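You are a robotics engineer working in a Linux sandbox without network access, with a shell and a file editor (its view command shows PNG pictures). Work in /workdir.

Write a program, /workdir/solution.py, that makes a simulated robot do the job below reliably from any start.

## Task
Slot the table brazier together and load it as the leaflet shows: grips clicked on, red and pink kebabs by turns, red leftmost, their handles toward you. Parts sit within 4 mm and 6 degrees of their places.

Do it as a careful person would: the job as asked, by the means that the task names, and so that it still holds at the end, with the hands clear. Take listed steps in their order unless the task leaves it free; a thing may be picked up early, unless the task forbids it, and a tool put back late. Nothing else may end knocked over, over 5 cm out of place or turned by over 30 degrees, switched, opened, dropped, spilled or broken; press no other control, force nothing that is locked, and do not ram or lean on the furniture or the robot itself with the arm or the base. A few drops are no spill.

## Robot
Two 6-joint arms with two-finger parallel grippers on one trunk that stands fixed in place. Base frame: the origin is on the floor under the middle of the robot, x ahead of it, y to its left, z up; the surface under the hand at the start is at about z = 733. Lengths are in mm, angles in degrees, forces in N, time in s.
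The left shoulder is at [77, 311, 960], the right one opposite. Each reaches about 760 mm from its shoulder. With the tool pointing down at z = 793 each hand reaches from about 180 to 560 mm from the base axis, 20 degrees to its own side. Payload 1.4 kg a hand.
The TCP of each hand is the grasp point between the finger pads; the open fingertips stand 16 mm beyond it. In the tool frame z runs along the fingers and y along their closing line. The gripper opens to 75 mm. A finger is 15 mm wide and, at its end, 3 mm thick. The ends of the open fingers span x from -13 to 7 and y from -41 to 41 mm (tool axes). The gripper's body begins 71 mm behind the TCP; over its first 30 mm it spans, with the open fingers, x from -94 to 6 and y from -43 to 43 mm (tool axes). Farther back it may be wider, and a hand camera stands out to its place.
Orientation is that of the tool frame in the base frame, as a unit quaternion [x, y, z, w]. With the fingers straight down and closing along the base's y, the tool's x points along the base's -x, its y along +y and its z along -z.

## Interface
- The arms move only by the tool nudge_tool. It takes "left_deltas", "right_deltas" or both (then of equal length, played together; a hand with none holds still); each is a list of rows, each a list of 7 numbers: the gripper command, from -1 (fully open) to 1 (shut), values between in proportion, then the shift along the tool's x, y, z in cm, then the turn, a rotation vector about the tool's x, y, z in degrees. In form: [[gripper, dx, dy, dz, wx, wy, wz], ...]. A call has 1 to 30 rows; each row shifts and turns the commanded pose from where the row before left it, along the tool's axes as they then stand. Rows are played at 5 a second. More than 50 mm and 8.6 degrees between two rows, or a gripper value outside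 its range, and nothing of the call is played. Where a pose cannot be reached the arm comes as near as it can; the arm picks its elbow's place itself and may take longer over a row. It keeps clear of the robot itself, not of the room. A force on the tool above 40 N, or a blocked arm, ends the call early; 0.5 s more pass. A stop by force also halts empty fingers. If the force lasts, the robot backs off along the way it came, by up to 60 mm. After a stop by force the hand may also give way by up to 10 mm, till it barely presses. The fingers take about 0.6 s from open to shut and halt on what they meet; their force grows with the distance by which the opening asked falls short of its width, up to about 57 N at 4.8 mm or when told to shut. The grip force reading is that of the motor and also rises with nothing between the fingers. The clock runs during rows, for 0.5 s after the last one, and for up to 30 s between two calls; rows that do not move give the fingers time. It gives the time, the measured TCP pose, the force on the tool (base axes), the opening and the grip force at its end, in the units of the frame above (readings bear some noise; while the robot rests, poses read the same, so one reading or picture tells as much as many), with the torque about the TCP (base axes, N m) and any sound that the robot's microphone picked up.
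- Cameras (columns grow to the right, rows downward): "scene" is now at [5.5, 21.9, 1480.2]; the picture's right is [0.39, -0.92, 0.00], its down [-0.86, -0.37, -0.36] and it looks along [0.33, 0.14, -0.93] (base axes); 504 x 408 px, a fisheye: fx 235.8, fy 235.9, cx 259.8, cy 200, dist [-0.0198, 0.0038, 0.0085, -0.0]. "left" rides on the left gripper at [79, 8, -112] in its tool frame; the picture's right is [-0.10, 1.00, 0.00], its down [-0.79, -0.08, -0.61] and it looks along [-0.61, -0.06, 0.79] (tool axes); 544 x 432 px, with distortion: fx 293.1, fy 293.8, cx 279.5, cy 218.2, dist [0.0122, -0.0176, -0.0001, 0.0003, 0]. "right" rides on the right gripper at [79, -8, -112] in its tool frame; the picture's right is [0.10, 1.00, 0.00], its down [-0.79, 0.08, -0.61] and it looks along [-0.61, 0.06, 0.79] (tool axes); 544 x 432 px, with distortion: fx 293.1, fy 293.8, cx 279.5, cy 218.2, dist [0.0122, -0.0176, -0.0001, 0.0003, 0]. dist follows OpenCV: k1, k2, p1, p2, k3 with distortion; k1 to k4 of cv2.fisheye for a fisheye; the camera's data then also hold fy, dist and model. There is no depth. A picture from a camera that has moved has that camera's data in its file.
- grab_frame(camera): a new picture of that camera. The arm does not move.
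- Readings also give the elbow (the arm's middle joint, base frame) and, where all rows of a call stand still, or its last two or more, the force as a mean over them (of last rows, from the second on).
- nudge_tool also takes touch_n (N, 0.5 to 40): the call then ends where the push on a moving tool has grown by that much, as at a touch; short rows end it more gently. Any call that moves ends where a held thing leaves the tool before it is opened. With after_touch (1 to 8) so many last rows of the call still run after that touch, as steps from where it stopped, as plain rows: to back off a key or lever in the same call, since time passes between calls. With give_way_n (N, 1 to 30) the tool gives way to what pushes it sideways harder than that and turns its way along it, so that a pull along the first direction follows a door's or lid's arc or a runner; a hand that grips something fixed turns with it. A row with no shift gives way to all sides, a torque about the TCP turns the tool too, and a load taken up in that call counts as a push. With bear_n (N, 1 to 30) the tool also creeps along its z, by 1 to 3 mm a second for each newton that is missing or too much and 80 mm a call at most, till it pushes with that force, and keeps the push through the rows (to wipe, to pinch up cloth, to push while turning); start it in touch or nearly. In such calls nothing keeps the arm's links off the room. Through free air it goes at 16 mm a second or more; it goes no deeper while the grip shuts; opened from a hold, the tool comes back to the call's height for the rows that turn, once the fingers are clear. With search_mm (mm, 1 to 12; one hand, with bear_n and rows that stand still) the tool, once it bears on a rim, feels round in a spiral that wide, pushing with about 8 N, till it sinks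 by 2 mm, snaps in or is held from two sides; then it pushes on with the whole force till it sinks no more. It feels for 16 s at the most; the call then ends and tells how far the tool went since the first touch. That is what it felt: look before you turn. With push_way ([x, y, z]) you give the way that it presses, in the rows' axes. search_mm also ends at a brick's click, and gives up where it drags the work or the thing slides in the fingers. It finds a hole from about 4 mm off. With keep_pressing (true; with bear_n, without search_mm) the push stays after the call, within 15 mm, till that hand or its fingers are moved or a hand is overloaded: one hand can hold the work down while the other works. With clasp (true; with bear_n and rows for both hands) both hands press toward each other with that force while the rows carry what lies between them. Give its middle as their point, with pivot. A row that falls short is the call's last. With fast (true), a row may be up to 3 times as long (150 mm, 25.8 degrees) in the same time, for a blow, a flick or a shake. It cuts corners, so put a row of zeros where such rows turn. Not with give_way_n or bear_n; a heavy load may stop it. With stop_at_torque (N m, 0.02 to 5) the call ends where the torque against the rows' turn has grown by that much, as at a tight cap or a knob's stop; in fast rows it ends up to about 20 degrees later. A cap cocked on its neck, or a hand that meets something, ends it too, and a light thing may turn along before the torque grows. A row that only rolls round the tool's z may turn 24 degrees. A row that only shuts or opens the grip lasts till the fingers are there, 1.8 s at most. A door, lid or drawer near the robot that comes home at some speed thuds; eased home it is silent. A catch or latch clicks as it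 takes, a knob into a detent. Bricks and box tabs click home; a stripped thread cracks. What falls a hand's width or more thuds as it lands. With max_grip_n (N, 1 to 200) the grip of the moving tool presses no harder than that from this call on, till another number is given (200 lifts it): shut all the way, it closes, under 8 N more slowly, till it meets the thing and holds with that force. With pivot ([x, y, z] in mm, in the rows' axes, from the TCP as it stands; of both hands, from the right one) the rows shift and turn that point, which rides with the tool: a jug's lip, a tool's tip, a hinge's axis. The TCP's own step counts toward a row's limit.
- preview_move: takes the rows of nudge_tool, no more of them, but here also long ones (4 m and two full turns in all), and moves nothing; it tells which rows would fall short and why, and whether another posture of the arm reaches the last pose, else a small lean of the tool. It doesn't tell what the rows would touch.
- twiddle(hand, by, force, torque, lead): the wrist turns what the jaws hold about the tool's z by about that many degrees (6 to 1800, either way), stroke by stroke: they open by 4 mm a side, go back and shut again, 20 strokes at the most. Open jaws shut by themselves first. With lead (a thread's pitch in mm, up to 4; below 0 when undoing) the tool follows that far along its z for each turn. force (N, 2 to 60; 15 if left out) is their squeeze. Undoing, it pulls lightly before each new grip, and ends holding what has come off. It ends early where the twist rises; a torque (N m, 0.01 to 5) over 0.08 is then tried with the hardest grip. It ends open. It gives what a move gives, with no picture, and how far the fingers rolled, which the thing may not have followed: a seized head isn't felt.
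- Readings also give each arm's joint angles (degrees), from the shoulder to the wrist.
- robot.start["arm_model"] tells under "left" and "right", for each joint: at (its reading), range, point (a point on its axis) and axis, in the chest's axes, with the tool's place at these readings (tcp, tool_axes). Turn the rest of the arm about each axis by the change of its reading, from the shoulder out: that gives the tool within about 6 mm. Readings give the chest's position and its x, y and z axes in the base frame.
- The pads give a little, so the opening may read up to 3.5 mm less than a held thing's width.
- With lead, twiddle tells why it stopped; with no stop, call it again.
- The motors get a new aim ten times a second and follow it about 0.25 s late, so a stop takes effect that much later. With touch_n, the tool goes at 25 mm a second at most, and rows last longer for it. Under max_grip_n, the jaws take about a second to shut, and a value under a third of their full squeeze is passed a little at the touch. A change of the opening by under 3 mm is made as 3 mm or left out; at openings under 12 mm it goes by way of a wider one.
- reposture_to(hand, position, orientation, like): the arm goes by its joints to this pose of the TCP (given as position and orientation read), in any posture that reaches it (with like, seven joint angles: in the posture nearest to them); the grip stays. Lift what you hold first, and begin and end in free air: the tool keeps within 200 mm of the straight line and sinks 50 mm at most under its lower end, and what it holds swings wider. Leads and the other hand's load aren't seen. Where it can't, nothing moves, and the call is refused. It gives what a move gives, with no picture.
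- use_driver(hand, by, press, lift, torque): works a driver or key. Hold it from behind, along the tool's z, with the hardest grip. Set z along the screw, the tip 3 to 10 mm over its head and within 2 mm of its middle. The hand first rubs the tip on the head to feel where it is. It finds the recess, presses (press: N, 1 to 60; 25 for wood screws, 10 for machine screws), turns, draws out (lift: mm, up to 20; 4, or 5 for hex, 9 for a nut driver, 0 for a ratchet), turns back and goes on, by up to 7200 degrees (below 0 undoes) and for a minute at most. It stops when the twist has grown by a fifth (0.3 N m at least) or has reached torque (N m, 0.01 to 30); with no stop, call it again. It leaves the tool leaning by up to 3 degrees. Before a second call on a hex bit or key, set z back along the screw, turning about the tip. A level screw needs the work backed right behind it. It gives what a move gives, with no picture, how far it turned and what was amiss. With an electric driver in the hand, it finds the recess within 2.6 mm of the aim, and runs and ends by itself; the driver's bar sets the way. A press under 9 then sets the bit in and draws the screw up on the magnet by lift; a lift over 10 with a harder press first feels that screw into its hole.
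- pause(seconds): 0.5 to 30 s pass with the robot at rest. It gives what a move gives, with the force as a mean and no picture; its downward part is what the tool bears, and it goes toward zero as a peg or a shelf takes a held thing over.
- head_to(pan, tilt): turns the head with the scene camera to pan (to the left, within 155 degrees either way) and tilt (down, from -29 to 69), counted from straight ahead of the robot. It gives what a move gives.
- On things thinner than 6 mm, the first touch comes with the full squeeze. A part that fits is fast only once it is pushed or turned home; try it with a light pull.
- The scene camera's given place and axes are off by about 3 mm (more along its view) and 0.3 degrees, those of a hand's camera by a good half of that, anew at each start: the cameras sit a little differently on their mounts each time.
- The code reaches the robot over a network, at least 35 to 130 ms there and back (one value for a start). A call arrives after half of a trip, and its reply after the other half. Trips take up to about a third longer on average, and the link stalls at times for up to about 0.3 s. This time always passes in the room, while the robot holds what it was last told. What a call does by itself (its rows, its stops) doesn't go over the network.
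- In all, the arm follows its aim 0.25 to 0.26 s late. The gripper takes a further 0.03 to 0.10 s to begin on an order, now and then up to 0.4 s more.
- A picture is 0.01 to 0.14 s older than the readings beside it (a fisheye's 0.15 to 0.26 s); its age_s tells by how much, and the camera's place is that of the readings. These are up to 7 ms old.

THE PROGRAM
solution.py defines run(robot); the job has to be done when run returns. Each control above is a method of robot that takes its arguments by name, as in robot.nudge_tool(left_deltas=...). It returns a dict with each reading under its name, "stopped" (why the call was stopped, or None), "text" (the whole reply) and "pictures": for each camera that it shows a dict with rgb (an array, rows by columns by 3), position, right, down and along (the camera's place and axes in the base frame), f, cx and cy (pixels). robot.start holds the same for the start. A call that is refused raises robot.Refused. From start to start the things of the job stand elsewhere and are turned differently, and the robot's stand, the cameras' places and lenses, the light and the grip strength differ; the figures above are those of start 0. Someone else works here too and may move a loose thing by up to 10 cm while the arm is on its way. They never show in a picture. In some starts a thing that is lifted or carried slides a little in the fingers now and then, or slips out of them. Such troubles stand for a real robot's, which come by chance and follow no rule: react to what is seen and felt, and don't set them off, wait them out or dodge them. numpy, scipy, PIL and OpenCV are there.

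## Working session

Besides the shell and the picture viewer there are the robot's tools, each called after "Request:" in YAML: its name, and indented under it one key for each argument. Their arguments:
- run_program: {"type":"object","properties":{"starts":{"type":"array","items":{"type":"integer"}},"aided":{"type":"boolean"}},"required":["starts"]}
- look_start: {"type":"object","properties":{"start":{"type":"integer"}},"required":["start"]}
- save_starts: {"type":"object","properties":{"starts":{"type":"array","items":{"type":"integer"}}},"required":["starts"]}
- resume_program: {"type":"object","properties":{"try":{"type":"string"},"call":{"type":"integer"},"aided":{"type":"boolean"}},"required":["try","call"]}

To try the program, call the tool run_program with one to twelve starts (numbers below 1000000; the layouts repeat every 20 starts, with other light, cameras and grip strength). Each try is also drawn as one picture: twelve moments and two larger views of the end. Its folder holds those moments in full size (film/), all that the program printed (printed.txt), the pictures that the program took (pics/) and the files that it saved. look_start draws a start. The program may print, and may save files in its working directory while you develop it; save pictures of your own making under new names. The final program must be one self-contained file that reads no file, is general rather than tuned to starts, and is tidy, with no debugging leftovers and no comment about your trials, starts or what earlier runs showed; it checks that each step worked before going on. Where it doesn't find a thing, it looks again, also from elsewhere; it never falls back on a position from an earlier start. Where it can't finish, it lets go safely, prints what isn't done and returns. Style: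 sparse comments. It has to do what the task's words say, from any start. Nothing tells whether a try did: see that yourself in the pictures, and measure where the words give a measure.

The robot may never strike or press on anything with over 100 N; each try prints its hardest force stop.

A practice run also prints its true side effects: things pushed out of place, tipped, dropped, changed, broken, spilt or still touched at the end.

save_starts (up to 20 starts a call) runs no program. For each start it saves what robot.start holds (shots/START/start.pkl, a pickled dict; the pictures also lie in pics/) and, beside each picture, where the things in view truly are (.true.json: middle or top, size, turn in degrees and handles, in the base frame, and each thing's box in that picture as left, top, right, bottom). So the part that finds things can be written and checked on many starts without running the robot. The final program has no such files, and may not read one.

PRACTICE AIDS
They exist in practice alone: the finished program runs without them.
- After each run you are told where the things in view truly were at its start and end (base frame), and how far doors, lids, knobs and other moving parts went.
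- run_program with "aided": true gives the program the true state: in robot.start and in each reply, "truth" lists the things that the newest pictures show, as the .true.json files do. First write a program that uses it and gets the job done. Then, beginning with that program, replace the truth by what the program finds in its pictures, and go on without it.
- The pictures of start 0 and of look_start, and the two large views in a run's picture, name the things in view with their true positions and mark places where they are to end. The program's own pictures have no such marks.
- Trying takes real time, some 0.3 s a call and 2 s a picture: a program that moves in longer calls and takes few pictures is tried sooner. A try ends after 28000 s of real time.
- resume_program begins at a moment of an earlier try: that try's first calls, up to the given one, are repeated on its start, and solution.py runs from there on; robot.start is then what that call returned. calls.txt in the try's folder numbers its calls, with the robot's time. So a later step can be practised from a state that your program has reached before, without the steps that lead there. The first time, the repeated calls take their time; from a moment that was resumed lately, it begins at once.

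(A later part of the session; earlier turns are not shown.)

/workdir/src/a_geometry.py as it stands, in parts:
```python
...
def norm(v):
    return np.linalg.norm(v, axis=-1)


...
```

Request:
run_program:
  starts: [300,301,302,303,304,305,306,307,308,309]

```text
start 300: the program ran to its end; ended at 1045 s after 575 calls; force stops 0; side effects: none; picture: runs/066_start300/film.png
truly, at the start (base frame, mm): brazier base middle [517.0, 102.0, 747.0], turned -98.0 degrees; brazier end plate middle [729.0, 313.0, 762.0], turned 85.0 degrees; notched side plate middle [440.0, 430.0, 776.0], turned -90.0 degrees; brazier end plate middle [605.0, 430.0, 801.0], turned -90.0 degrees; notched side plate middle [495.0, 430.0, 776.0], turned -90.0 degrees; coal grate middle [313.0, 433.0, 749.0], turned 81.0 degrees; charcoal briquette middle [309.0, 244.0, 749.0], turned 134.0 degrees; charcoal briquette middle [319.0, -65.0, 749.0], turned 107.0 degrees; lamb cube kebab middle [556.0, -162.0, 751.0], turned -100.0 degrees; minced kebab middle [539.0, -255.0, 751.0], turned -100.0 degrees; lamb cube kebab middle [547.0, -208.0, 751.0], turned -100.0 degrees; minced kebab middle [513.0, -393.0, 751.0], turned -100.0 degrees; lamb cube kebab middle [522.0, -347.0, 751.0], turned -100.0 degrees; minced kebab middle [530.0, -301.0, 751.0], turned -100.0 degrees; wooden carrying grip middle [314.0, -158.0, 739.0], turned 44.0 degrees; wooden carrying grip middle [310.0, -246.0, 739.0], turned 115.0 degrees
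truly, at the end (base frame, mm): brazier base middle [491.0, 75.0, 747.0], turned -87.0 degrees; brazier end plate middle [499.0, -46.0, 804.0], turned 3.0 degrees; notched side plate middle [426.0, 72.0, 809.0], turned 93.0 degrees; brazier end plate middle [484.0, 197.0, 803.0], turned -177.0 degrees; notched side plate middle [556.0, 79.0, 809.0], turned 93.0 degrees; coal grate middle [491.0, 77.0, 791.0], turned 93.0 degrees; charcoal briquette middle [495.0, 8.0, 794.0], turned 93.0 degrees; charcoal briquette middle [487.0, 143.0, 795.0], turned 93.0 degrees; lamb cube kebab middle [458.0, 17.0, 839.0], turned -86.0 degrees; minced kebab middle [453.0, 131.0, 839.0], turned -87.0 degrees; lamb cube kebab middle [449.0, 169.0, 839.0], turned -87.0 degrees; minced kebab middle [456.0, 54.0, 839.0], turned -87.0 degrees; lamb cube kebab middle [455.0, 92.0, 839.0], turned -87.0 degrees; minced kebab middle [460.0, -21.0, 839.0], turned -87.0 degrees; wooden carrying grip middle [484.0, 197.0, 863.0], turned -177.0 degrees; wooden carrying grip middle [498.0, -45.0, 863.0], turned 3.0 degrees
red_kebab2 does not sit right
the brazier is assembled and loaded

start 301: the program ran to its end; ended at 1226 s after 657 calls; force stops 0; side effects: none; picture: runs/066_start301/film.png
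truly, at the start (base frame, mm): brazier base middle [561.0, -34.0, 747.0], turned 95.0 degrees; brazier end plate middle [550.0, 280.0, 801.0], turned -90.0 degrees; notched side plate middle [440.0, 280.0, 776.0], turned -90.0 degrees; brazier end plate middle [642.0, 371.0, 745.0], turned -62.0 degrees; notched side plate middle [495.0, 280.0, 776.0], turned -90.0 degrees; coal grate middle [350.0, 221.0, 749.0], turned -89.0 degrees; charcoal briquette middle [336.0, -72.0, 749.0], turned 138.0 degrees; charcoal briquette middle [283.0, -157.0, 749.0], turned -166.0 degrees; lamb cube kebab middle [503.0, -303.0, 751.0], turned -83.0 degrees; minced kebab middle [515.0, -397.0, 751.0], turned -83.0 degrees; lamb cube kebab middle [509.0, -350.0, 751.0], turned -83.0 degrees; minced kebab middle [532.0, -537.0, 751.0], turned -83.0 degrees; lamb cube kebab middle [526.0, -490.0, 751.0], turned -83.0 degrees; minced kebab middle [520.0, -443.0, 751.0], turned -83.0 degrees; wooden carrying grip middle [376.0, -173.0, 739.0], turned -2.0 degrees; wooden carrying grip middle [323.0, -462.0, 746.0], turned -102.0 degrees
truly, at the end (base frame, mm): brazier base middle [466.0, -63.0, 747.0], turned 90.0 degrees; brazier end plate middle [465.0, 59.0, 803.0], turned 180.0 degrees; notched side plate middle [400.0, -63.0, 808.0], turned -90.0 degrees; brazier end plate middle [464.0, -185.0, 803.0], turned 0.0 degrees; notched side plate middle [530.0, -63.0, 808.0], turned -90.0 degrees; coal grate middle [467.0, -62.0, 791.0], turned -90.0 degrees; charcoal briquette middle [465.0, 6.0, 795.0], turned -90.0 degrees; charcoal briquette middle [464.0, -130.0, 795.0], turned -89.0 degrees; lamb cube kebab middle [430.0, 32.0, 839.0], turned -90.0 degrees; minced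 kebab middle [430.0, -5.0, 839.0], turned -90.0 degrees; lamb cube kebab middle [431.0, -43.0, 839.0], turned -90.0 degrees; minced kebab middle [430.0, -157.0, 839.0], turned -90.0 degrees; lamb cube kebab middle [429.0, -120.0, 839.0], turned -90.0 degrees; minced kebab middle [430.0, -83.0, 839.0], turned -90.0 degrees; wooden carrying grip middle [464.0, -185.0, 863.0], turned 0.0 degrees; wooden carrying grip middle [465.0, 59.0, 863.0], turned 1.0 degrees
setback: lost sight of briquette1
the brazier is assembled and loaded

start 302: the program ran to its end; ended at 1235 s after 625 calls; force stops 0; side effects: none; picture: runs/066_start302/film.png
truly, at the start (base frame, mm): brazier base middle [454.0, 22.0, 747.0], turned -91.0 degrees; brazier end plate middle [500.0, 330.0, 801.0], turned -90.0 degrees; notched side plate middle [390.0, 330.0, 776.0], turned -90.0 degrees; brazier end plate middle [630.0, 291.0, 750.0], turned 16.0 degrees; notched side plate middle [445.0, 330.0, 776.0], turned -90.0 degrees; coal grate middle [290.0, 341.0, 749.0], turned 95.0 degrees; charcoal briquette middle [255.0, -1.0, 749.0], turned -130.0 degrees; charcoal briquette middle [251.0, -118.0, 749.0], turned 87.0 degrees; lamb cube kebab middle [434.0, -199.0, 751.0], turned -84.0 degrees; minced kebab middle [444.0, -293.0, 751.0], turned -84.0 degrees; lamb cube kebab middle [439.0, -246.0, 751.0], turned -84.0 degrees; minced kebab middle [458.0, -433.0, 751.0], turned -84.0 degrees; lamb cube kebab middle [453.0, -386.0, 751.0], turned -84.0 degrees; minced kebab middle [449.0, -340.0, 751.0], turned -84.0 degrees; wooden carrying grip middle [236.0, -213.0, 739.0], turned -39.0 degrees; wooden carrying grip middle [243.0, -406.0, 746.0], turned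 -109.0 degrees
truly, at the end (base frame, mm): brazier base middle [454.0, 22.0, 747.0], turned -91.0 degrees; brazier end plate middle [455.0, 144.0, 803.0], turned 179.0 degrees; notched side plate middle [389.0, 22.0, 808.0], turned 89.0 degrees; brazier end plate middle [452.0, -100.0, 803.0], turned -1.0 degrees; notched side plate middle [519.0, 21.0, 808.0], turned 89.0 degrees; coal grate middle [454.0, 22.0, 791.0], turned 90.0 degrees; charcoal briquette middle [453.0, -47.0, 795.0], turned -91.0 degrees; charcoal briquette middle [453.0, 91.0, 795.0], turned 89.0 degrees; lamb cube kebab middle [420.0, 41.0, 839.0], turned -91.0 degrees; minced kebab middle [418.0, 3.0, 839.0], turned -91.0 degrees; lamb cube kebab middle [417.0, -34.0, 839.0], turned -91.0 degrees; minced kebab middle [419.0, 79.0, 839.0], turned -91.0 degrees; lamb cube kebab middle [419.0, 117.0, 839.0], turned -91.0 degrees; minced kebab middle [418.0, -72.0, 839.0], turned -90.0 degrees; wooden carrying grip middle [455.0, 143.0, 863.0], turned 179.0 degrees; wooden carrying grip middle [452.0, -100.0, 863.0], turned -1.0 degrees
setback: lost sight of briquette2
pink_kebab1 does not sit right
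pink_kebab1 does not sit right
the brazier is assembled and loaded

start 303: the program ran to its end; ended at 1014 s after 511 calls; force stops 0; side effects: none; picture: runs/066_start303/film.png
truly, at the start (base frame, mm): brazier base middle [513.0, 92.0, 747.0], turned -85.0 degrees; brazier end plate middle [550.0, 430.0, 801.0], turned -90.0 degrees; notched side plate middle [440.0, 430.0, 776.0], turned -90.0 degrees; brazier end plate middle [753.0, 437.0, 744.0], turned 102.0 degrees; notched side plate middle [495.0, 430.0, 776.0], turned -90.0 degrees; coal grate middle [335.0, 511.0, 749.0], turned -81.0 degrees; charcoal briquette middle [292.0, 153.0, 749.0], turned -103.0 degrees; charcoal briquette middle [337.0, -21.0, 749.0], turned 74.0 degrees; lamb cube kebab middle [525.0, -166.0, 751.0], turned -92.0 degrees; minced kebab middle [522.0, -260.0, 751.0], turned -92.0 degrees; lamb cube kebab middle [524.0, -213.0, 751.0], turned -92.0 degrees; minced kebab middle [518.0, -401.0, 751.0], turned -92.0 degrees; lamb cube kebab middle [520.0, -354.0, 751.0], turned -92.0 degrees; minced kebab middle [521.0, -307.0, 751.0], turned -92.0 degrees; wooden carrying grip middle [293.0, -122.0, 739.0], turned -77.0 degrees; wooden carrying grip middle [299.0, -209.0, 739.0], turned 103.0 degrees
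truly, at the end (base frame, mm): brazier base middle [487.0, 38.0, 747.0], turned -85.0 degrees; brazier end plate middle [477.0, 159.0, 803.0], turned -175.0 degrees; notched side plate middle [422.0, 32.0, 808.0], turned 95.0 degrees; brazier end plate middle [496.0, -84.0, 803.0], turned -175.0 degrees; notched side plate middle [551.0, 43.0, 808.0], turned 95.0 degrees; coal grate middle [489.0, 38.0, 791.0], turned -85.0 degrees; charcoal briquette middle [493.0, -30.0, 795.0], turned -85.0 degrees; charcoal briquette middle [481.0, 105.0, 795.0], turned 95.0 degrees; lamb cube kebab middle [457.0, -22.0, 839.0], turned -85.0 degrees; minced kebab middle [446.0, 91.0, 839.0], turned -85.0 degrees; lamb cube kebab middle [444.0, 129.0, 839.0], turned -85.0 degrees; minced kebab middle [459.0, -60.0, 839.0], turned -85.0 degrees; lamb cube kebab middle [451.0, 53.0, 839.0], turned -86.0 degrees; minced kebab middle [454.0, 16.0, 839.0], turned -85.0 degrees; wooden carrying grip middle [477.0, 159.0, 863.0], turned -175.0 degrees; wooden carrying grip middle [496.0, -84.0, 863.0], turned 5.0 degrees
setback: lost sight of base
the brazier is assembled and loaded

start 304: the program ran to its end; ended at 1001 s after 520 calls; force stops 0; side effects: none; picture: runs/066_start304/film.png
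truly, at the start (base frame, mm): brazier base middle [465.0, 123.0, 747.0], turned -91.0 degrees; brazier end plate middle [500.0, 430.0, 801.0], turned -90.0 degrees; notched side plate middle [390.0, 430.0, 776.0], turned -90.0 degrees; brazier end plate middle [630.0, 481.0, 746.0], turned -94.0 degrees; notched side plate middle [445.0, 430.0, 776.0], turned -90.0 degrees; coal grate middle [283.0, 442.0, 749.0], turned 91.0 degrees; charcoal briquette middle [315.0, 184.0, 749.0], turned 100.0 degrees; charcoal briquette middle [272.0, 39.0, 749.0], turned 71.0 degrees; lamb cube kebab middle [463.0, -146.0, 751.0], turned -103.0 degrees; minced kebab middle [441.0, -237.0, 751.0], turned -103.0 degrees; lamb cube kebab middle [452.0, -192.0, 751.0], turned -103.0 degrees; minced kebab middle [409.0, -375.0, 751.0], turned -103.0 degrees; lamb cube kebab middle [420.0, -329.0, 751.0], turned -103.0 degrees; minced kebab middle [430.0, -283.0, 751.0], turned -103.0 degrees; wooden carrying grip middle [223.0, -168.0, 739.0], turned 86.0 degrees; wooden carrying grip middle [216.0, -277.0, 739.0], turned 103.0 degrees
truly, at the end (base frame, mm): brazier base middle [479.0, 90.0, 747.0], turned -84.0 degrees; brazier end plate middle [466.0, 211.0, 803.0], turned -174.0 degrees; notched side plate middle [414.0, 83.0, 808.0], turned 96.0 degrees; brazier end plate middle [492.0, -31.0, 803.0], turned 6.0 degrees; notched side plate middle [544.0, 97.0, 808.0], turned -84.0 degrees; coal grate middle [480.0, 90.0, 791.0], turned 96.0 degrees; charcoal briquette middle [485.0, 22.0, 795.0], turned 96.0 degrees; charcoal briquette middle [472.0, 157.0, 795.0], turned 96.0 degrees; lamb cube kebab middle [434.0, 181.0, 839.0], turned -84.0 degrees; minced kebab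 middle [440.0, 144.0, 839.0], turned -84.0 degrees; lamb cube kebab middle [441.0, 104.0, 839.0], turned -84.0 degrees; minced kebab middle [452.0, -9.0, 839.0], turned -84.0 degrees; lamb cube kebab middle [450.0, 30.0, 839.0], turned -84.0 degrees; minced kebab middle [446.0, 68.0, 839.0], turned -84.0 degrees; wooden carrying grip middle [466.0, 211.0, 863.0], turned -174.0 degrees; wooden carrying grip middle [492.0, -31.0, 863.0], turned 6.0 degrees
the brazier is assembled and loaded

start 305: the program ran to its end; ended at 1079 s after 574 calls; force stops 0; side effects: none; picture: runs/066_start305/film.png
truly, at the start (base frame, mm): brazier base middle [483.0, -2.0, 747.0], turned -91.0 degrees; brazier end plate middle [550.0, 330.0, 801.0], turned -90.0 degrees; notched side plate middle [440.0, 330.0, 776.0], turned -90.0 degrees; brazier end plate middle [671.0, 305.0, 745.0], turned -112.0 degrees; notched side plate middle [495.0, 330.0, 776.0], turned -90.0 degrees; coal grate middle [337.0, 457.0, 749.0], turned 88.0 degrees; charcoal briquette middle [307.0, 209.0, 749.0], turned -43.0 degrees; charcoal briquette middle [294.0, -56.0, 749.0], turned -149.0 degrees; lamb cube kebab middle [477.0, -258.0, 751.0], turned -81.0 degrees; minced kebab middle [492.0, -351.0, 751.0], turned -81.0 degrees; lamb cube kebab middle [484.0, -305.0, 751.0], turned -81.0 degrees; minced kebab middle [514.0, -490.0, 751.0], turned -81.0 degrees; lamb cube kebab middle [507.0, -444.0, 751.0], turned -81.0 degrees; minced kebab middle [499.0, -398.0, 751.0], turned -81.0 degrees; wooden carrying grip middle [276.0, -195.0, 739.0], turned -100.0 degrees; wooden carrying grip middle [298.0, -383.0, 739.0], turned -98.0 degrees
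truly, at the end (base frame, mm): brazier base middle [467.0, -21.0, 747.0], turned -85.0 degrees; brazier end plate middle [456.0, 101.0, 803.0], turned -175.0 degrees; notched side plate middle [402.0, -26.0, 808.0], turned 95.0 degrees; brazier end plate middle [478.0, -142.0, 803.0], turned 5.0 degrees; notched side plate middle [532.0, -15.0, 808.0], turned 95.0 degrees; coal grate middle [467.0, -21.0, 791.0], turned 95.0 degrees; charcoal briquette middle [461.0, 47.0, 795.0], turned -85.0 degrees; charcoal briquette middle [472.0, -89.0, 795.0], turned -85.0 degrees; lamb cube kebab middle [431.0, -5.0, 839.0], turned -85.0 degrees; minced kebab middle [427.0, 33.0, 839.0], turned -85.0 degrees; lamb cube kebab middle [424.0, 70.0, 839.0], turned -85.0 degrees; minced kebab middle [443.0, -118.0, 839.0], turned -85.0 degrees; lamb cube kebab middle [437.0, -81.0, 839.0], turned -85.0 degrees; minced kebab middle [436.0, -42.0, 839.0], turned -85.0 degrees; wooden carrying grip middle [456.0, 100.0, 863.0], turned -175.0 degrees; wooden carrying grip middle [478.0, -142.0, 863.0], turned 5.0 degrees
setback: lost sight of grip2
the brazier is assembled and loaded

start 306: the program ran to its end; ended at 949 s after 513 calls; force stops 0; side effects: none; picture: runs/066_start306/film.png
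truly, at the start (base frame, mm): brazier base middle [488.0, 82.0, 747.0], turned -91.0 degrees; brazier end plate middle [500.0, 430.0, 801.0], turned -90.0 degrees; notched side plate middle [390.0, 430.0, 776.0], turned -90.0 degrees; brazier end plate middle [601.0, 370.0, 750.0], turned 76.0 degrees; notched side plate middle [445.0, 430.0, 776.0], turned -90.0 degrees; coal grate middle [286.0, 454.0, 749.0], turned -91.0 degrees; charcoal briquette middle [279.0, 224.0, 749.0], turned -100.0 degrees; charcoal briquette middle [249.0, 109.0, 749.0], turned -126.0 degrees; lamb cube kebab middle [448.0, -150.0, 751.0], turned -91.0 degrees; minced kebab middle [447.0, -244.0, 751.0], turned -91.0 degrees; lamb cube kebab middle [448.0, -197.0, 751.0], turned -91.0 degrees; minced kebab middle [445.0, -385.0, 751.0], turned -91.0 degrees; lamb cube kebab middle [445.0, -338.0, 751.0], turned -91.0 degrees; minced kebab middle [446.0, -291.0, 751.0], turned -91.0 degrees; wooden carrying grip middle [291.0, -44.0, 739.0], turned -136.0 degrees; wooden carrying grip middle [217.0, -283.0, 739.0], turned -33.0 degrees
truly, at the end (base frame, mm): brazier base middle [474.0, 75.0, 747.0], turned -86.0 degrees; brazier end plate middle [464.0, 196.0, 803.0], turned -176.0 degrees; notched side plate middle [409.0, 70.0, 808.0], turned 94.0 degrees; brazier end plate middle [484.0, -47.0, 803.0], turned 4.0 degrees; notched side plate middle [539.0, 79.0, 808.0], turned 95.0 degrees; coal grate middle [474.0, 75.0, 791.0], turned -86.0 degrees; charcoal briquette middle [469.0, 143.0, 795.0], turned -85.0 degrees; charcoal briquette middle [479.0, 9.0, 795.0], turned -85.0 degrees; lamb cube kebab middle [433.0, 168.0, 839.0], turned -86.0 degrees; minced kebab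 middle [440.0, 53.0, 839.0], turned -86.0 degrees; lamb cube kebab middle [443.0, 16.0, 839.0], turned -86.0 degrees; minced kebab middle [436.0, 129.0, 839.0], turned -86.0 degrees; lamb cube kebab middle [438.0, 91.0, 839.0], turned -85.0 degrees; minced kebab middle [447.0, -22.0, 839.0], turned -85.0 degrees; wooden carrying grip middle [464.0, 196.0, 863.0], turned -176.0 degrees; wooden carrying grip middle [484.0, -47.0, 863.0], turned -176.0 degrees
the brazier is assembled and loaded

start 307: the program ran to its end; ended at 1080 s after 602 calls; force stops 0; side effects: none; picture: runs/066_start307/film.png
truly, at the start (base frame, mm): brazier base middle [487.0, 194.0, 747.0], turned -178.0 degrees; brazier end plate middle [500.0, 480.0, 801.0], turned -90.0 degrees; notched side plate middle [390.0, 480.0, 776.0], turned -90.0 degrees; brazier end plate middle [555.0, 480.0, 801.0], turned -90.0 degrees; notched side plate middle [445.0, 480.0, 776.0], turned -90.0 degrees; coal grate middle [267.0, 498.0, 749.0], turned -84.0 degrees; charcoal briquette middle [242.0, 286.0, 749.0], turned 60.0 degrees; charcoal briquette middle [286.0, 174.0, 749.0], turned -96.0 degrees; lamb cube kebab middle [429.0, -104.0, 751.0], turned -73.0 degrees; minced kebab middle [456.0, -194.0, 751.0], turned -73.0 degrees; lamb cube kebab middle [443.0, -149.0, 751.0], turned -73.0 degrees; minced kebab middle [496.0, -329.0, 751.0], turned -73.0 degrees; lamb cube kebab middle [483.0, -284.0, 751.0], turned -73.0 degrees; minced kebab middle [469.0, -239.0, 751.0], turned -73.0 degrees; wooden carrying grip middle [275.0, 77.0, 739.0], turned 93.0 degrees; wooden carrying grip middle [235.0, -214.0, 739.0], turned 100.0 degrees
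truly, at the end (base frame, mm): brazier base middle [467.0, 121.0, 747.0], turned 102.0 degrees; brazier end plate middle [441.0, 240.0, 803.0], turned -168.0 degrees; notched side plate middle [403.0, 108.0, 808.0], turned 102.0 degrees; brazier end plate middle [492.0, 2.0, 803.0], turned -168.0 degrees; notched side plate middle [530.0, 134.0, 808.0], turned 102.0 degrees; coal grate middle [469.0, 123.0, 791.0], turned -78.0 degrees; charcoal briquette middle [452.0, 187.0, 795.0], turned -78.0 degrees; charcoal briquette middle [481.0, 55.0, 795.0], turned -78.0 degrees; lamb cube kebab middle [414.0, 207.0, 839.0], turned -78.0 degrees; minced kebab middle [450.0, 21.0, 839.0], turned -78.0 degrees; lamb cube kebab middle [443.0, 58.0, 839.0], turned -78.0 degrees; minced kebab middle [422.0, 170.0, 839.0], turned -78.0 degrees; lamb cube kebab middle [429.0, 132.0, 839.0], turned -78.0 degrees; minced kebab middle [438.0, 95.0, 839.0], turned -78.0 degrees; wooden carrying grip middle [441.0, 240.0, 863.0], turned -168.0 degrees; wooden carrying grip middle [492.0, 2.0, 863.0], turned -168.0 degrees
the brazier is assembled and loaded

start 308: the program ran to its end; ended at 962 s after 493 calls; force stops 0; side effects: none; picture: runs/066_start308/film.png
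truly, at the start (base frame, mm): brazier base middle [519.0, 0.0, 747.0], turned -78.0 degrees; brazier end plate middle [550.0, 330.0, 801.0], turned -90.0 degrees; notched side plate middle [440.0, 330.0, 776.0], turned -90.0 degrees; brazier end plate middle [668.0, 365.0, 745.0], turned -57.0 degrees; notched side plate middle [495.0, 330.0, 776.0], turned -90.0 degrees; coal grate middle [346.0, 384.0, 749.0], turned -87.0 degrees; charcoal briquette middle [328.0, 198.0, 749.0], turned 99.0 degrees; charcoal briquette middle [316.0, 22.0, 749.0], turned 86.0 degrees; lamb cube kebab middle [535.0, -266.0, 751.0], turned -100.0 degrees; minced kebab middle [519.0, -358.0, 751.0], turned -100.0 degrees; lamb cube kebab middle [527.0, -312.0, 751.0], turned -100.0 degrees; minced kebab middle [496.0, -497.0, 751.0], turned -100.0 degrees; lamb cube kebab middle [503.0, -451.0, 751.0], turned -100.0 degrees; minced kebab middle [511.0, -405.0, 751.0], turned -100.0 degrees; wooden carrying grip middle [304.0, -88.0, 739.0], turned -142.0 degrees; wooden carrying grip middle [278.0, -228.0, 739.0], turned 148.0 degrees
truly, at the end (base frame, mm): brazier base middle [487.0, 14.0, 747.0], turned -88.0 degrees; brazier end plate middle [484.0, 136.0, 803.0], turned -179.0 degrees; notched side plate middle [422.0, 12.0, 808.0], turned 92.0 degrees; brazier end plate middle [490.0, -108.0, 803.0], turned 1.0 degrees; notched side plate middle [552.0, 15.0, 808.0], turned 92.0 degrees; coal grate middle [488.0, 15.0, 791.0], turned -88.0 degrees; charcoal briquette middle [491.0, -56.0, 795.0], turned 92.0 degrees; charcoal briquette middle [484.0, 82.0, 795.0], turned 91.0 degrees; lamb cube kebab middle [450.0, 108.0, 839.0], turned -89.0 degrees; minced kebab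 middle [454.0, -81.0, 839.0], turned -89.0 degrees; lamb cube kebab middle [451.0, 33.0, 839.0], turned -89.0 degrees; minced kebab middle [451.0, 71.0, 839.0], turned -89.0 degrees; lamb cube kebab middle [453.0, -44.0, 839.0], turned -89.0 degrees; minced kebab middle [452.0, -6.0, 839.0], turned -88.0 degrees; wooden carrying grip middle [484.0, 136.0, 863.0], turned -178.0 degrees; wooden carrying grip middle [490.0, -108.0, 863.0], turned 2.0 degrees
the brazier is assembled and loaded

start 309: the program ran to its end; ended at 1244 s after 643 calls; force stops 0; side effects: none; picture: runs/066_start309/film.png
truly, at the start (base frame, mm): brazier base middle [524.0, 94.0, 747.0], turned 172.0 degrees; brazier end plate middle [550.0, 380.0, 801.0], turned -90.0 degrees; notched side plate middle [440.0, 380.0, 776.0], turned -90.0 degrees; brazier end plate middle [701.0, 368.0, 744.0], turned -15.0 degrees; notched side plate middle [495.0, 380.0, 776.0], turned -90.0 degrees; coal grate middle [313.0, 384.0, 749.0], turned -87.0 degrees; charcoal briquette middle [302.0, 96.0, 749.0], turned -4.0 degrees; charcoal briquette middle [398.0, -73.0, 749.0], turned -175.0 degrees; lamb cube kebab middle [500.0, -198.0, 751.0], turned -88.0 degrees; minced kebab middle [503.0, -292.0, 751.0], turned -88.0 degrees; lamb cube kebab middle [501.0, -245.0, 751.0], turned -88.0 degrees; minced kebab middle [507.0, -433.0, 751.0], turned -88.0 degrees; lamb cube kebab middle [506.0, -386.0, 751.0], turned -88.0 degrees; minced kebab middle [504.0, -339.0, 751.0], turned -88.0 degrees; wooden carrying grip middle [293.0, -184.0, 739.0], turned 33.0 degrees; wooden carrying grip middle [311.0, -321.0, 739.0], turned 110.0 degrees
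truly, at the end (base frame, mm): brazier base middle [490.0, 37.0, 747.0], turned -86.0 degrees; brazier end plate middle [481.0, 159.0, 803.0], turned -176.0 degrees; notched side plate middle [425.0, 33.0, 808.0], turned 94.0 degrees; brazier end plate middle [498.0, -84.0, 804.0], turned 4.0 degrees; notched side plate middle [555.0, 42.0, 808.0], turned 94.0 degrees; coal grate middle [489.0, 39.0, 791.0], turned -86.0 degrees; charcoal briquette middle [494.0, -30.0, 795.0], turned 94.0 degrees; charcoal briquette middle [485.0, 105.0, 795.0], turned -86.0 degrees; lamb cube kebab middle [458.0, -22.0, 839.0], turned -86.0 degrees; minced kebab middle [452.0, 91.0, 839.0], turned -86.0 degrees; lamb cube kebab middle [448.0, 129.0, 839.0], turned -86.0 degrees; minced kebab middle [459.0, -60.0, 839.0], turned -86.0 degrees; lamb cube kebab middle [453.0, 53.0, 839.0], turned -86.0 degrees; minced kebab middle [456.0, 15.0, 839.0], turned -86.0 degrees; wooden carrying grip middle [481.0, 159.0, 863.0], turned -176.0 degrees; wooden carrying grip middle [498.0, -84.0, 863.0], turned 4.0 degrees
setback: red_kebab3 has slipped out of the fingers
the brazier is assembled and loaded
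```

```bash
cd /workdir; ls runs/066_start300 runs/066_start300/film; cat runs/066_start300/printed.txt; ls dev | tr '\n' ' '; grep -l "truly" dev/*.py
```

```text
runs/066_start300:
calls.txt
film
film.png
pics
printed.txt
solution.py

runs/066_start300/film:
00_0s.png
01_29s.png
02_76s.png
03_130s.png
04_163s.png
05_245s.png
06_314s.png
07_435s.png
08_547s.png
09_686s.png
10_940s.png
11_1045s.png
red_kebab2 does not sit right
the brazier is assembled and loaded
__pycache__ bench.py bfail.py build.py calls.py col.py draw.py driver.py driver_resume.py e.py ed.py ends.py exp_plate1.py falls.py fing.py go.sh hook.py kt.py lg.py lib0.py lock.py m20.sh mock.py mont.py plan2d.py reach.py rec.py rect.py refine.py reg.py resid.py room.py scenes.py servo.py sfm.py sfm2.py sfm3.py sfm4.py sfm5.py sfm6.py show.py sino.py t1.py t10.py t11.py t12.py t13.py t14.py t15.py t16.py t17.py t18.py t19.py t2.py t20.py t21.py t22.py t23.py t24.py t25.py t26.py t27.py t28.py t29.py t3.py t30.py t31.py t32.py t33.py t34.py t35.py t36.py t37.py t38.py t39.py t4.py t40.py t41.py t42.py t43.py t44.py t45.py t46.py t47.py t48.py t49.py t5.py t50.py t51.py t52.py t53.py t54.py t55.py t56.py t57.py t58.py t59.py t6.py t60.py t61.py t62.py t63.py t64.py t65.py t66.py t67.py t68.py t69.py t7.py t70.py t71.py t72.py t73.py t74.py t8.py t80.py t81.py t82.py t83.py t84.py t9.py top.py v1.py x1.py x_kebab.py zoom.py dev/t56.py
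```

View /workdir/runs/066_start302/film.png

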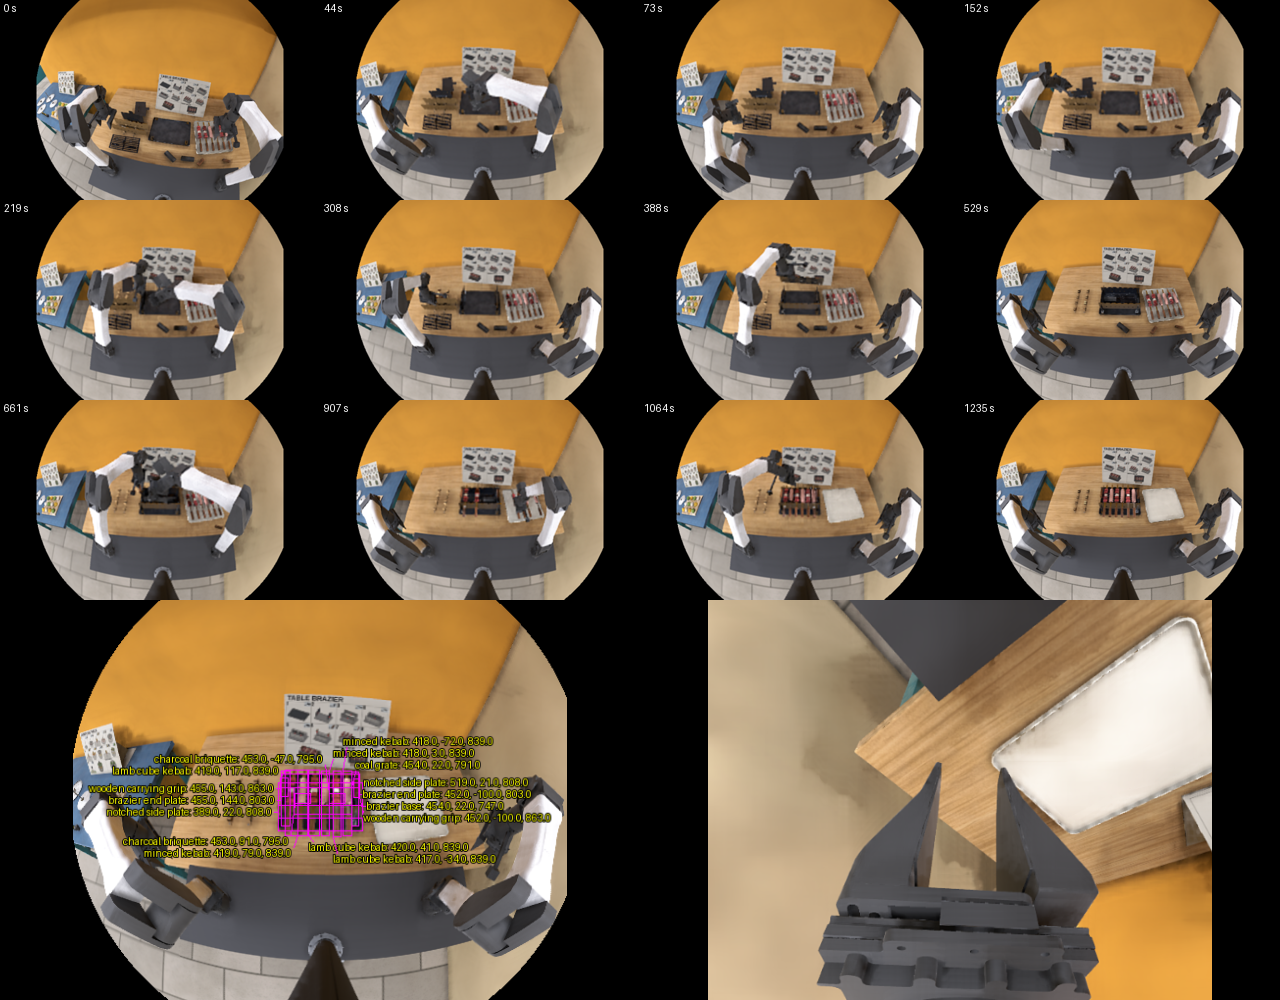

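```bash
cd /workdir/dev; cat ends.py | head -60
```

```text
# dataset of end-plate searches from run logs
from hook import *
from rec import load as loadlog
import glob,re
from e_search import *
def cases():
    out=[]
    for f in sorted(glob.glob('/workdir/runs/0[2-9]*/dev.log')):
        run=os.path.dirname(f); ns=[]; k=0
        for l in open(f):
            m=re.match(r'  \[(\d+)\] [LR]',l)
            if m: ns.append(int(m[1]))
            if 'end plates' in l: out.append((run,tuple(ns[-4:]),l.count('end_plate'))); k+=1
    return out
def view_of(run,n):
    c,p,b0,B,txt=pickle.load(open(f'{run}/obs/{n}.pk','rb')); return B,View(c,p)
def load(case):
    run,ns,k=case; shots=[]
    for n in ns:
        B,v=view_of(run,n); shots.append(Snapshot(B,v))
    tr=None
    for n,name,kw,r in loadlog(run):
        if n<=ns[-1] and r.get('truth') and sum('end' in t['name'] for t in r['truth'])==2: tr=r['truth']
    return B,shots,tr
if __name__=='__main__':
    for i,c in enumerate(cases()): print(i,c[0][-11:],c[1:])
```

```bash
cd /workdir/dev; cat > measure.py <<'EOF'
import sys, numpy as np
# rows: base, end, side, end, side, grate, briq, briq, red, pink, red, pink, red, pink, grip, grip
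KINDS="base end side end side grate briq briq red pink red pink red pink grip grip".split()
def check(label, text):
    v=np.array(text.replace(';',' ').split(),float).reshape(16,4)
    b=v[0]; yaw=((b[3]+90)%180)  # turn of the long axis away from +y
    yaw=yaw-180 if yaw>90 else yaw
    # refine the turn from the two end plates
    e=v[1,:2]-v[3,:2]; e=e*np.sign(e[1]); L=e/np.linalg.norm(e); F=np.array([L[1],-L[0]])
    places=dict(end=[(0,122,803.3),(0,-122,803.3)],side=[(65,0,808.3),(-65,0,808.3)],grate=[(0,0,791)],briq=[(0,68,795),(0,-68,795)],
      red=[(-35,y,839) for y in (95,19,-57)],pink=[(-35,y,839) for y in (57,-19,-95)],grip=[(0,122,863),(0,-122,863)])
    worst=(0,'');wa=0; used=set()
    for k,r in zip(KINDS[1:],v[1:]):
        p=np.array([(r[:2]-b[:2])@F,(r[:2]-b[:2])@L,r[2]])
        d=[np.linalg.norm(p-q) for q in places[k]]; i=int(np.argmin(d)); assert (k,i) not in used; used.add((k,i))
        worst=max(worst,(d[i],k))
        ref={'end':90,'grip':90}.get(k,0)
        a=abs((r[3]-b[3]-ref+90)%180-90); wa=max(wa,a)
        if k in('red','pink'): assert abs(r[3]+90)<30
    print(label,'worst %.1f mm (%s), %.0f deg'%(*worst,wa))
for line in sys.stdin:
    if line.strip():
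        a,t=line.split(':'); check(a,t)
EOF
python3 measure.py <<'EOF'
300: 491 75 747 -87; 499 -46 804 3; 426 72 809 93; 484 197 803 -177; 556 79 809 93; 491 77 791 93; 495 8 794 93; 487 143 795 93; 458 17 839 -86; 453 131 839 -87; 449 169 839 -87; 456 54 839 -87; 455 92 839 -87; 460 -21 839 -87; 484 197 863 -177; 498 -45 863 3
301: 466 -63 747 90; 465 59 803 180; 400 -63 808 -90; 464 -185 803 0; 530 -63 808 -90; 467 -62 791 -90; 465 6 795 -90; 464 -130 795 -89; 430 32 839 -90; 430 -5 839 -90; 431 -43 839 -90; 430 -157 839 -90; 429 -120 839 -90; 430 -83 839 -90; 464 -185 863 0; 465 59 863 1
302: 454 22 747 -91; 455 144 803 179; 389 22 808 89; 452 -100 803 -1; 519 21 808 89; 454 22 791 90; 453 -47 795 -91; 453 91 795 89; 420 41 839 -91; 418 3 839 -91; 417 -34 839 -91; 419 79 839 -91; 419 117 839 -91; 418 -72 839 -90; 455 143 863 179; 452 -100 863 -1
303: 487 38 747 -85; 477 159 803 -175; 422 32 808 95; 496 -84 803 -175; 551 43 808 95; 489 38 791 -85; 493 -30 795 -85; 481 105 795 95; 457 -22 839 -85; 446 91 839 -85; 444 129 839 -85; 459 -60 839 -85; 451 53 839 -86; 454 16 839 -85; 477 159 863 -175; 496 -84 863 5
304: 479 90 747 -84; 466 211 803 -174; 414 83 808 96; 492 -31 803 6; 544 97 808 -84; 480 90 791 96; 485 22 795 96; 472 157 795 96; 434 181 839 -84; 440 144 839 -84; 441 104 839 -84; 452 -9 839 -84; 450 30 839 -84; 446 68 839 -84; 466 211 863 -174; 492 -31 863 6
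305: 467 -21 747 -85; 456 101 803 -175; 402 -26 808 95; 478 -142 803 5; 532 -15 808 95; 467 -21 791 95; 461 47 795 -85; 472 -89 795 -85; 431 -5 839 -85; 427 33 839 -85; 424 70 839 -85; 443 -118 839 -85; 437 -81 839 -85; 436 -42 839 -85; 456 100 863 -175; 478 -142 863 5
306: 474 75 747 -86; 464 196 803 -176; 409 70 808 94; 484 -47 803 4; 539 79 808 95; 474 75 791 -86; 469 143 795 -85; 479 9 795 -85; 433 168 839 -86; 440 53 839 -86; 443 16 839 -86; 436 129 839 -86; 438 91 839 -85; 447 -22 839 -85; 464 196 863 -176; 484 -47 863 -176
307: 467 121 747 102; 441 240 803 -168; 403 108 808 102; 492 2 803 -168; 530 134 808 102; 469 123 791 -78; 452 187 795 -78; 481 55 795 -78; 414 207 839 -78; 450 21 839 -78; 443 58 839 -78; 422 170 839 -78; 429 132 839 -78; 438 95 839 -78; 441 240 863 -168; 492 2 863 -168
308: 487 14 747 -88; 484 136 803 -179; 422 12 808 92; 490 -108 803 1; 552 15 808 92; 488 15 791 -88; 491 -56 795 92; 484 82 795 91; 450 108 839 -89; 454 -81 839 -89; 451 33 839 -89; 451 71 839 -89; 453 -44 839 -89; 452 -6 839 -88; 484 136 863 -178; 490 -108 863 2
309: 490 37 747 -86; 481 159 803 -176; 425 33 808 94; 498 -84 804 4; 555 42 808 94; 489 39 791 -86; 494 -30 795 94; 485 105 795 -86; 458 -22 839 -86; 452 91 839 -86; 448 129 839 -86; 459 -60 839 -86; 453 53 839 -86; 456 15 839 -86; 481 159 863 -176; 498 -84 863 4
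EOF
```

```text
300 worst 2.2 mm (pink), 1 deg
301 worst 2.0 mm (briq), 1 deg
302 worst 2.1 mm (briq), 1 deg
303 worst 2.0 mm (grate), 1 deg
304 worst 2.5 mm (pink), 0 deg
305 worst 2.4 mm (pink), 0 deg
306 worst 2.1 mm (red), 1 deg
307 worst 2.8 mm (grate), 0 deg
308 worst 3.1 mm (briq), 1 deg
309 worst 2.7 mm (pink), 0 deg
```

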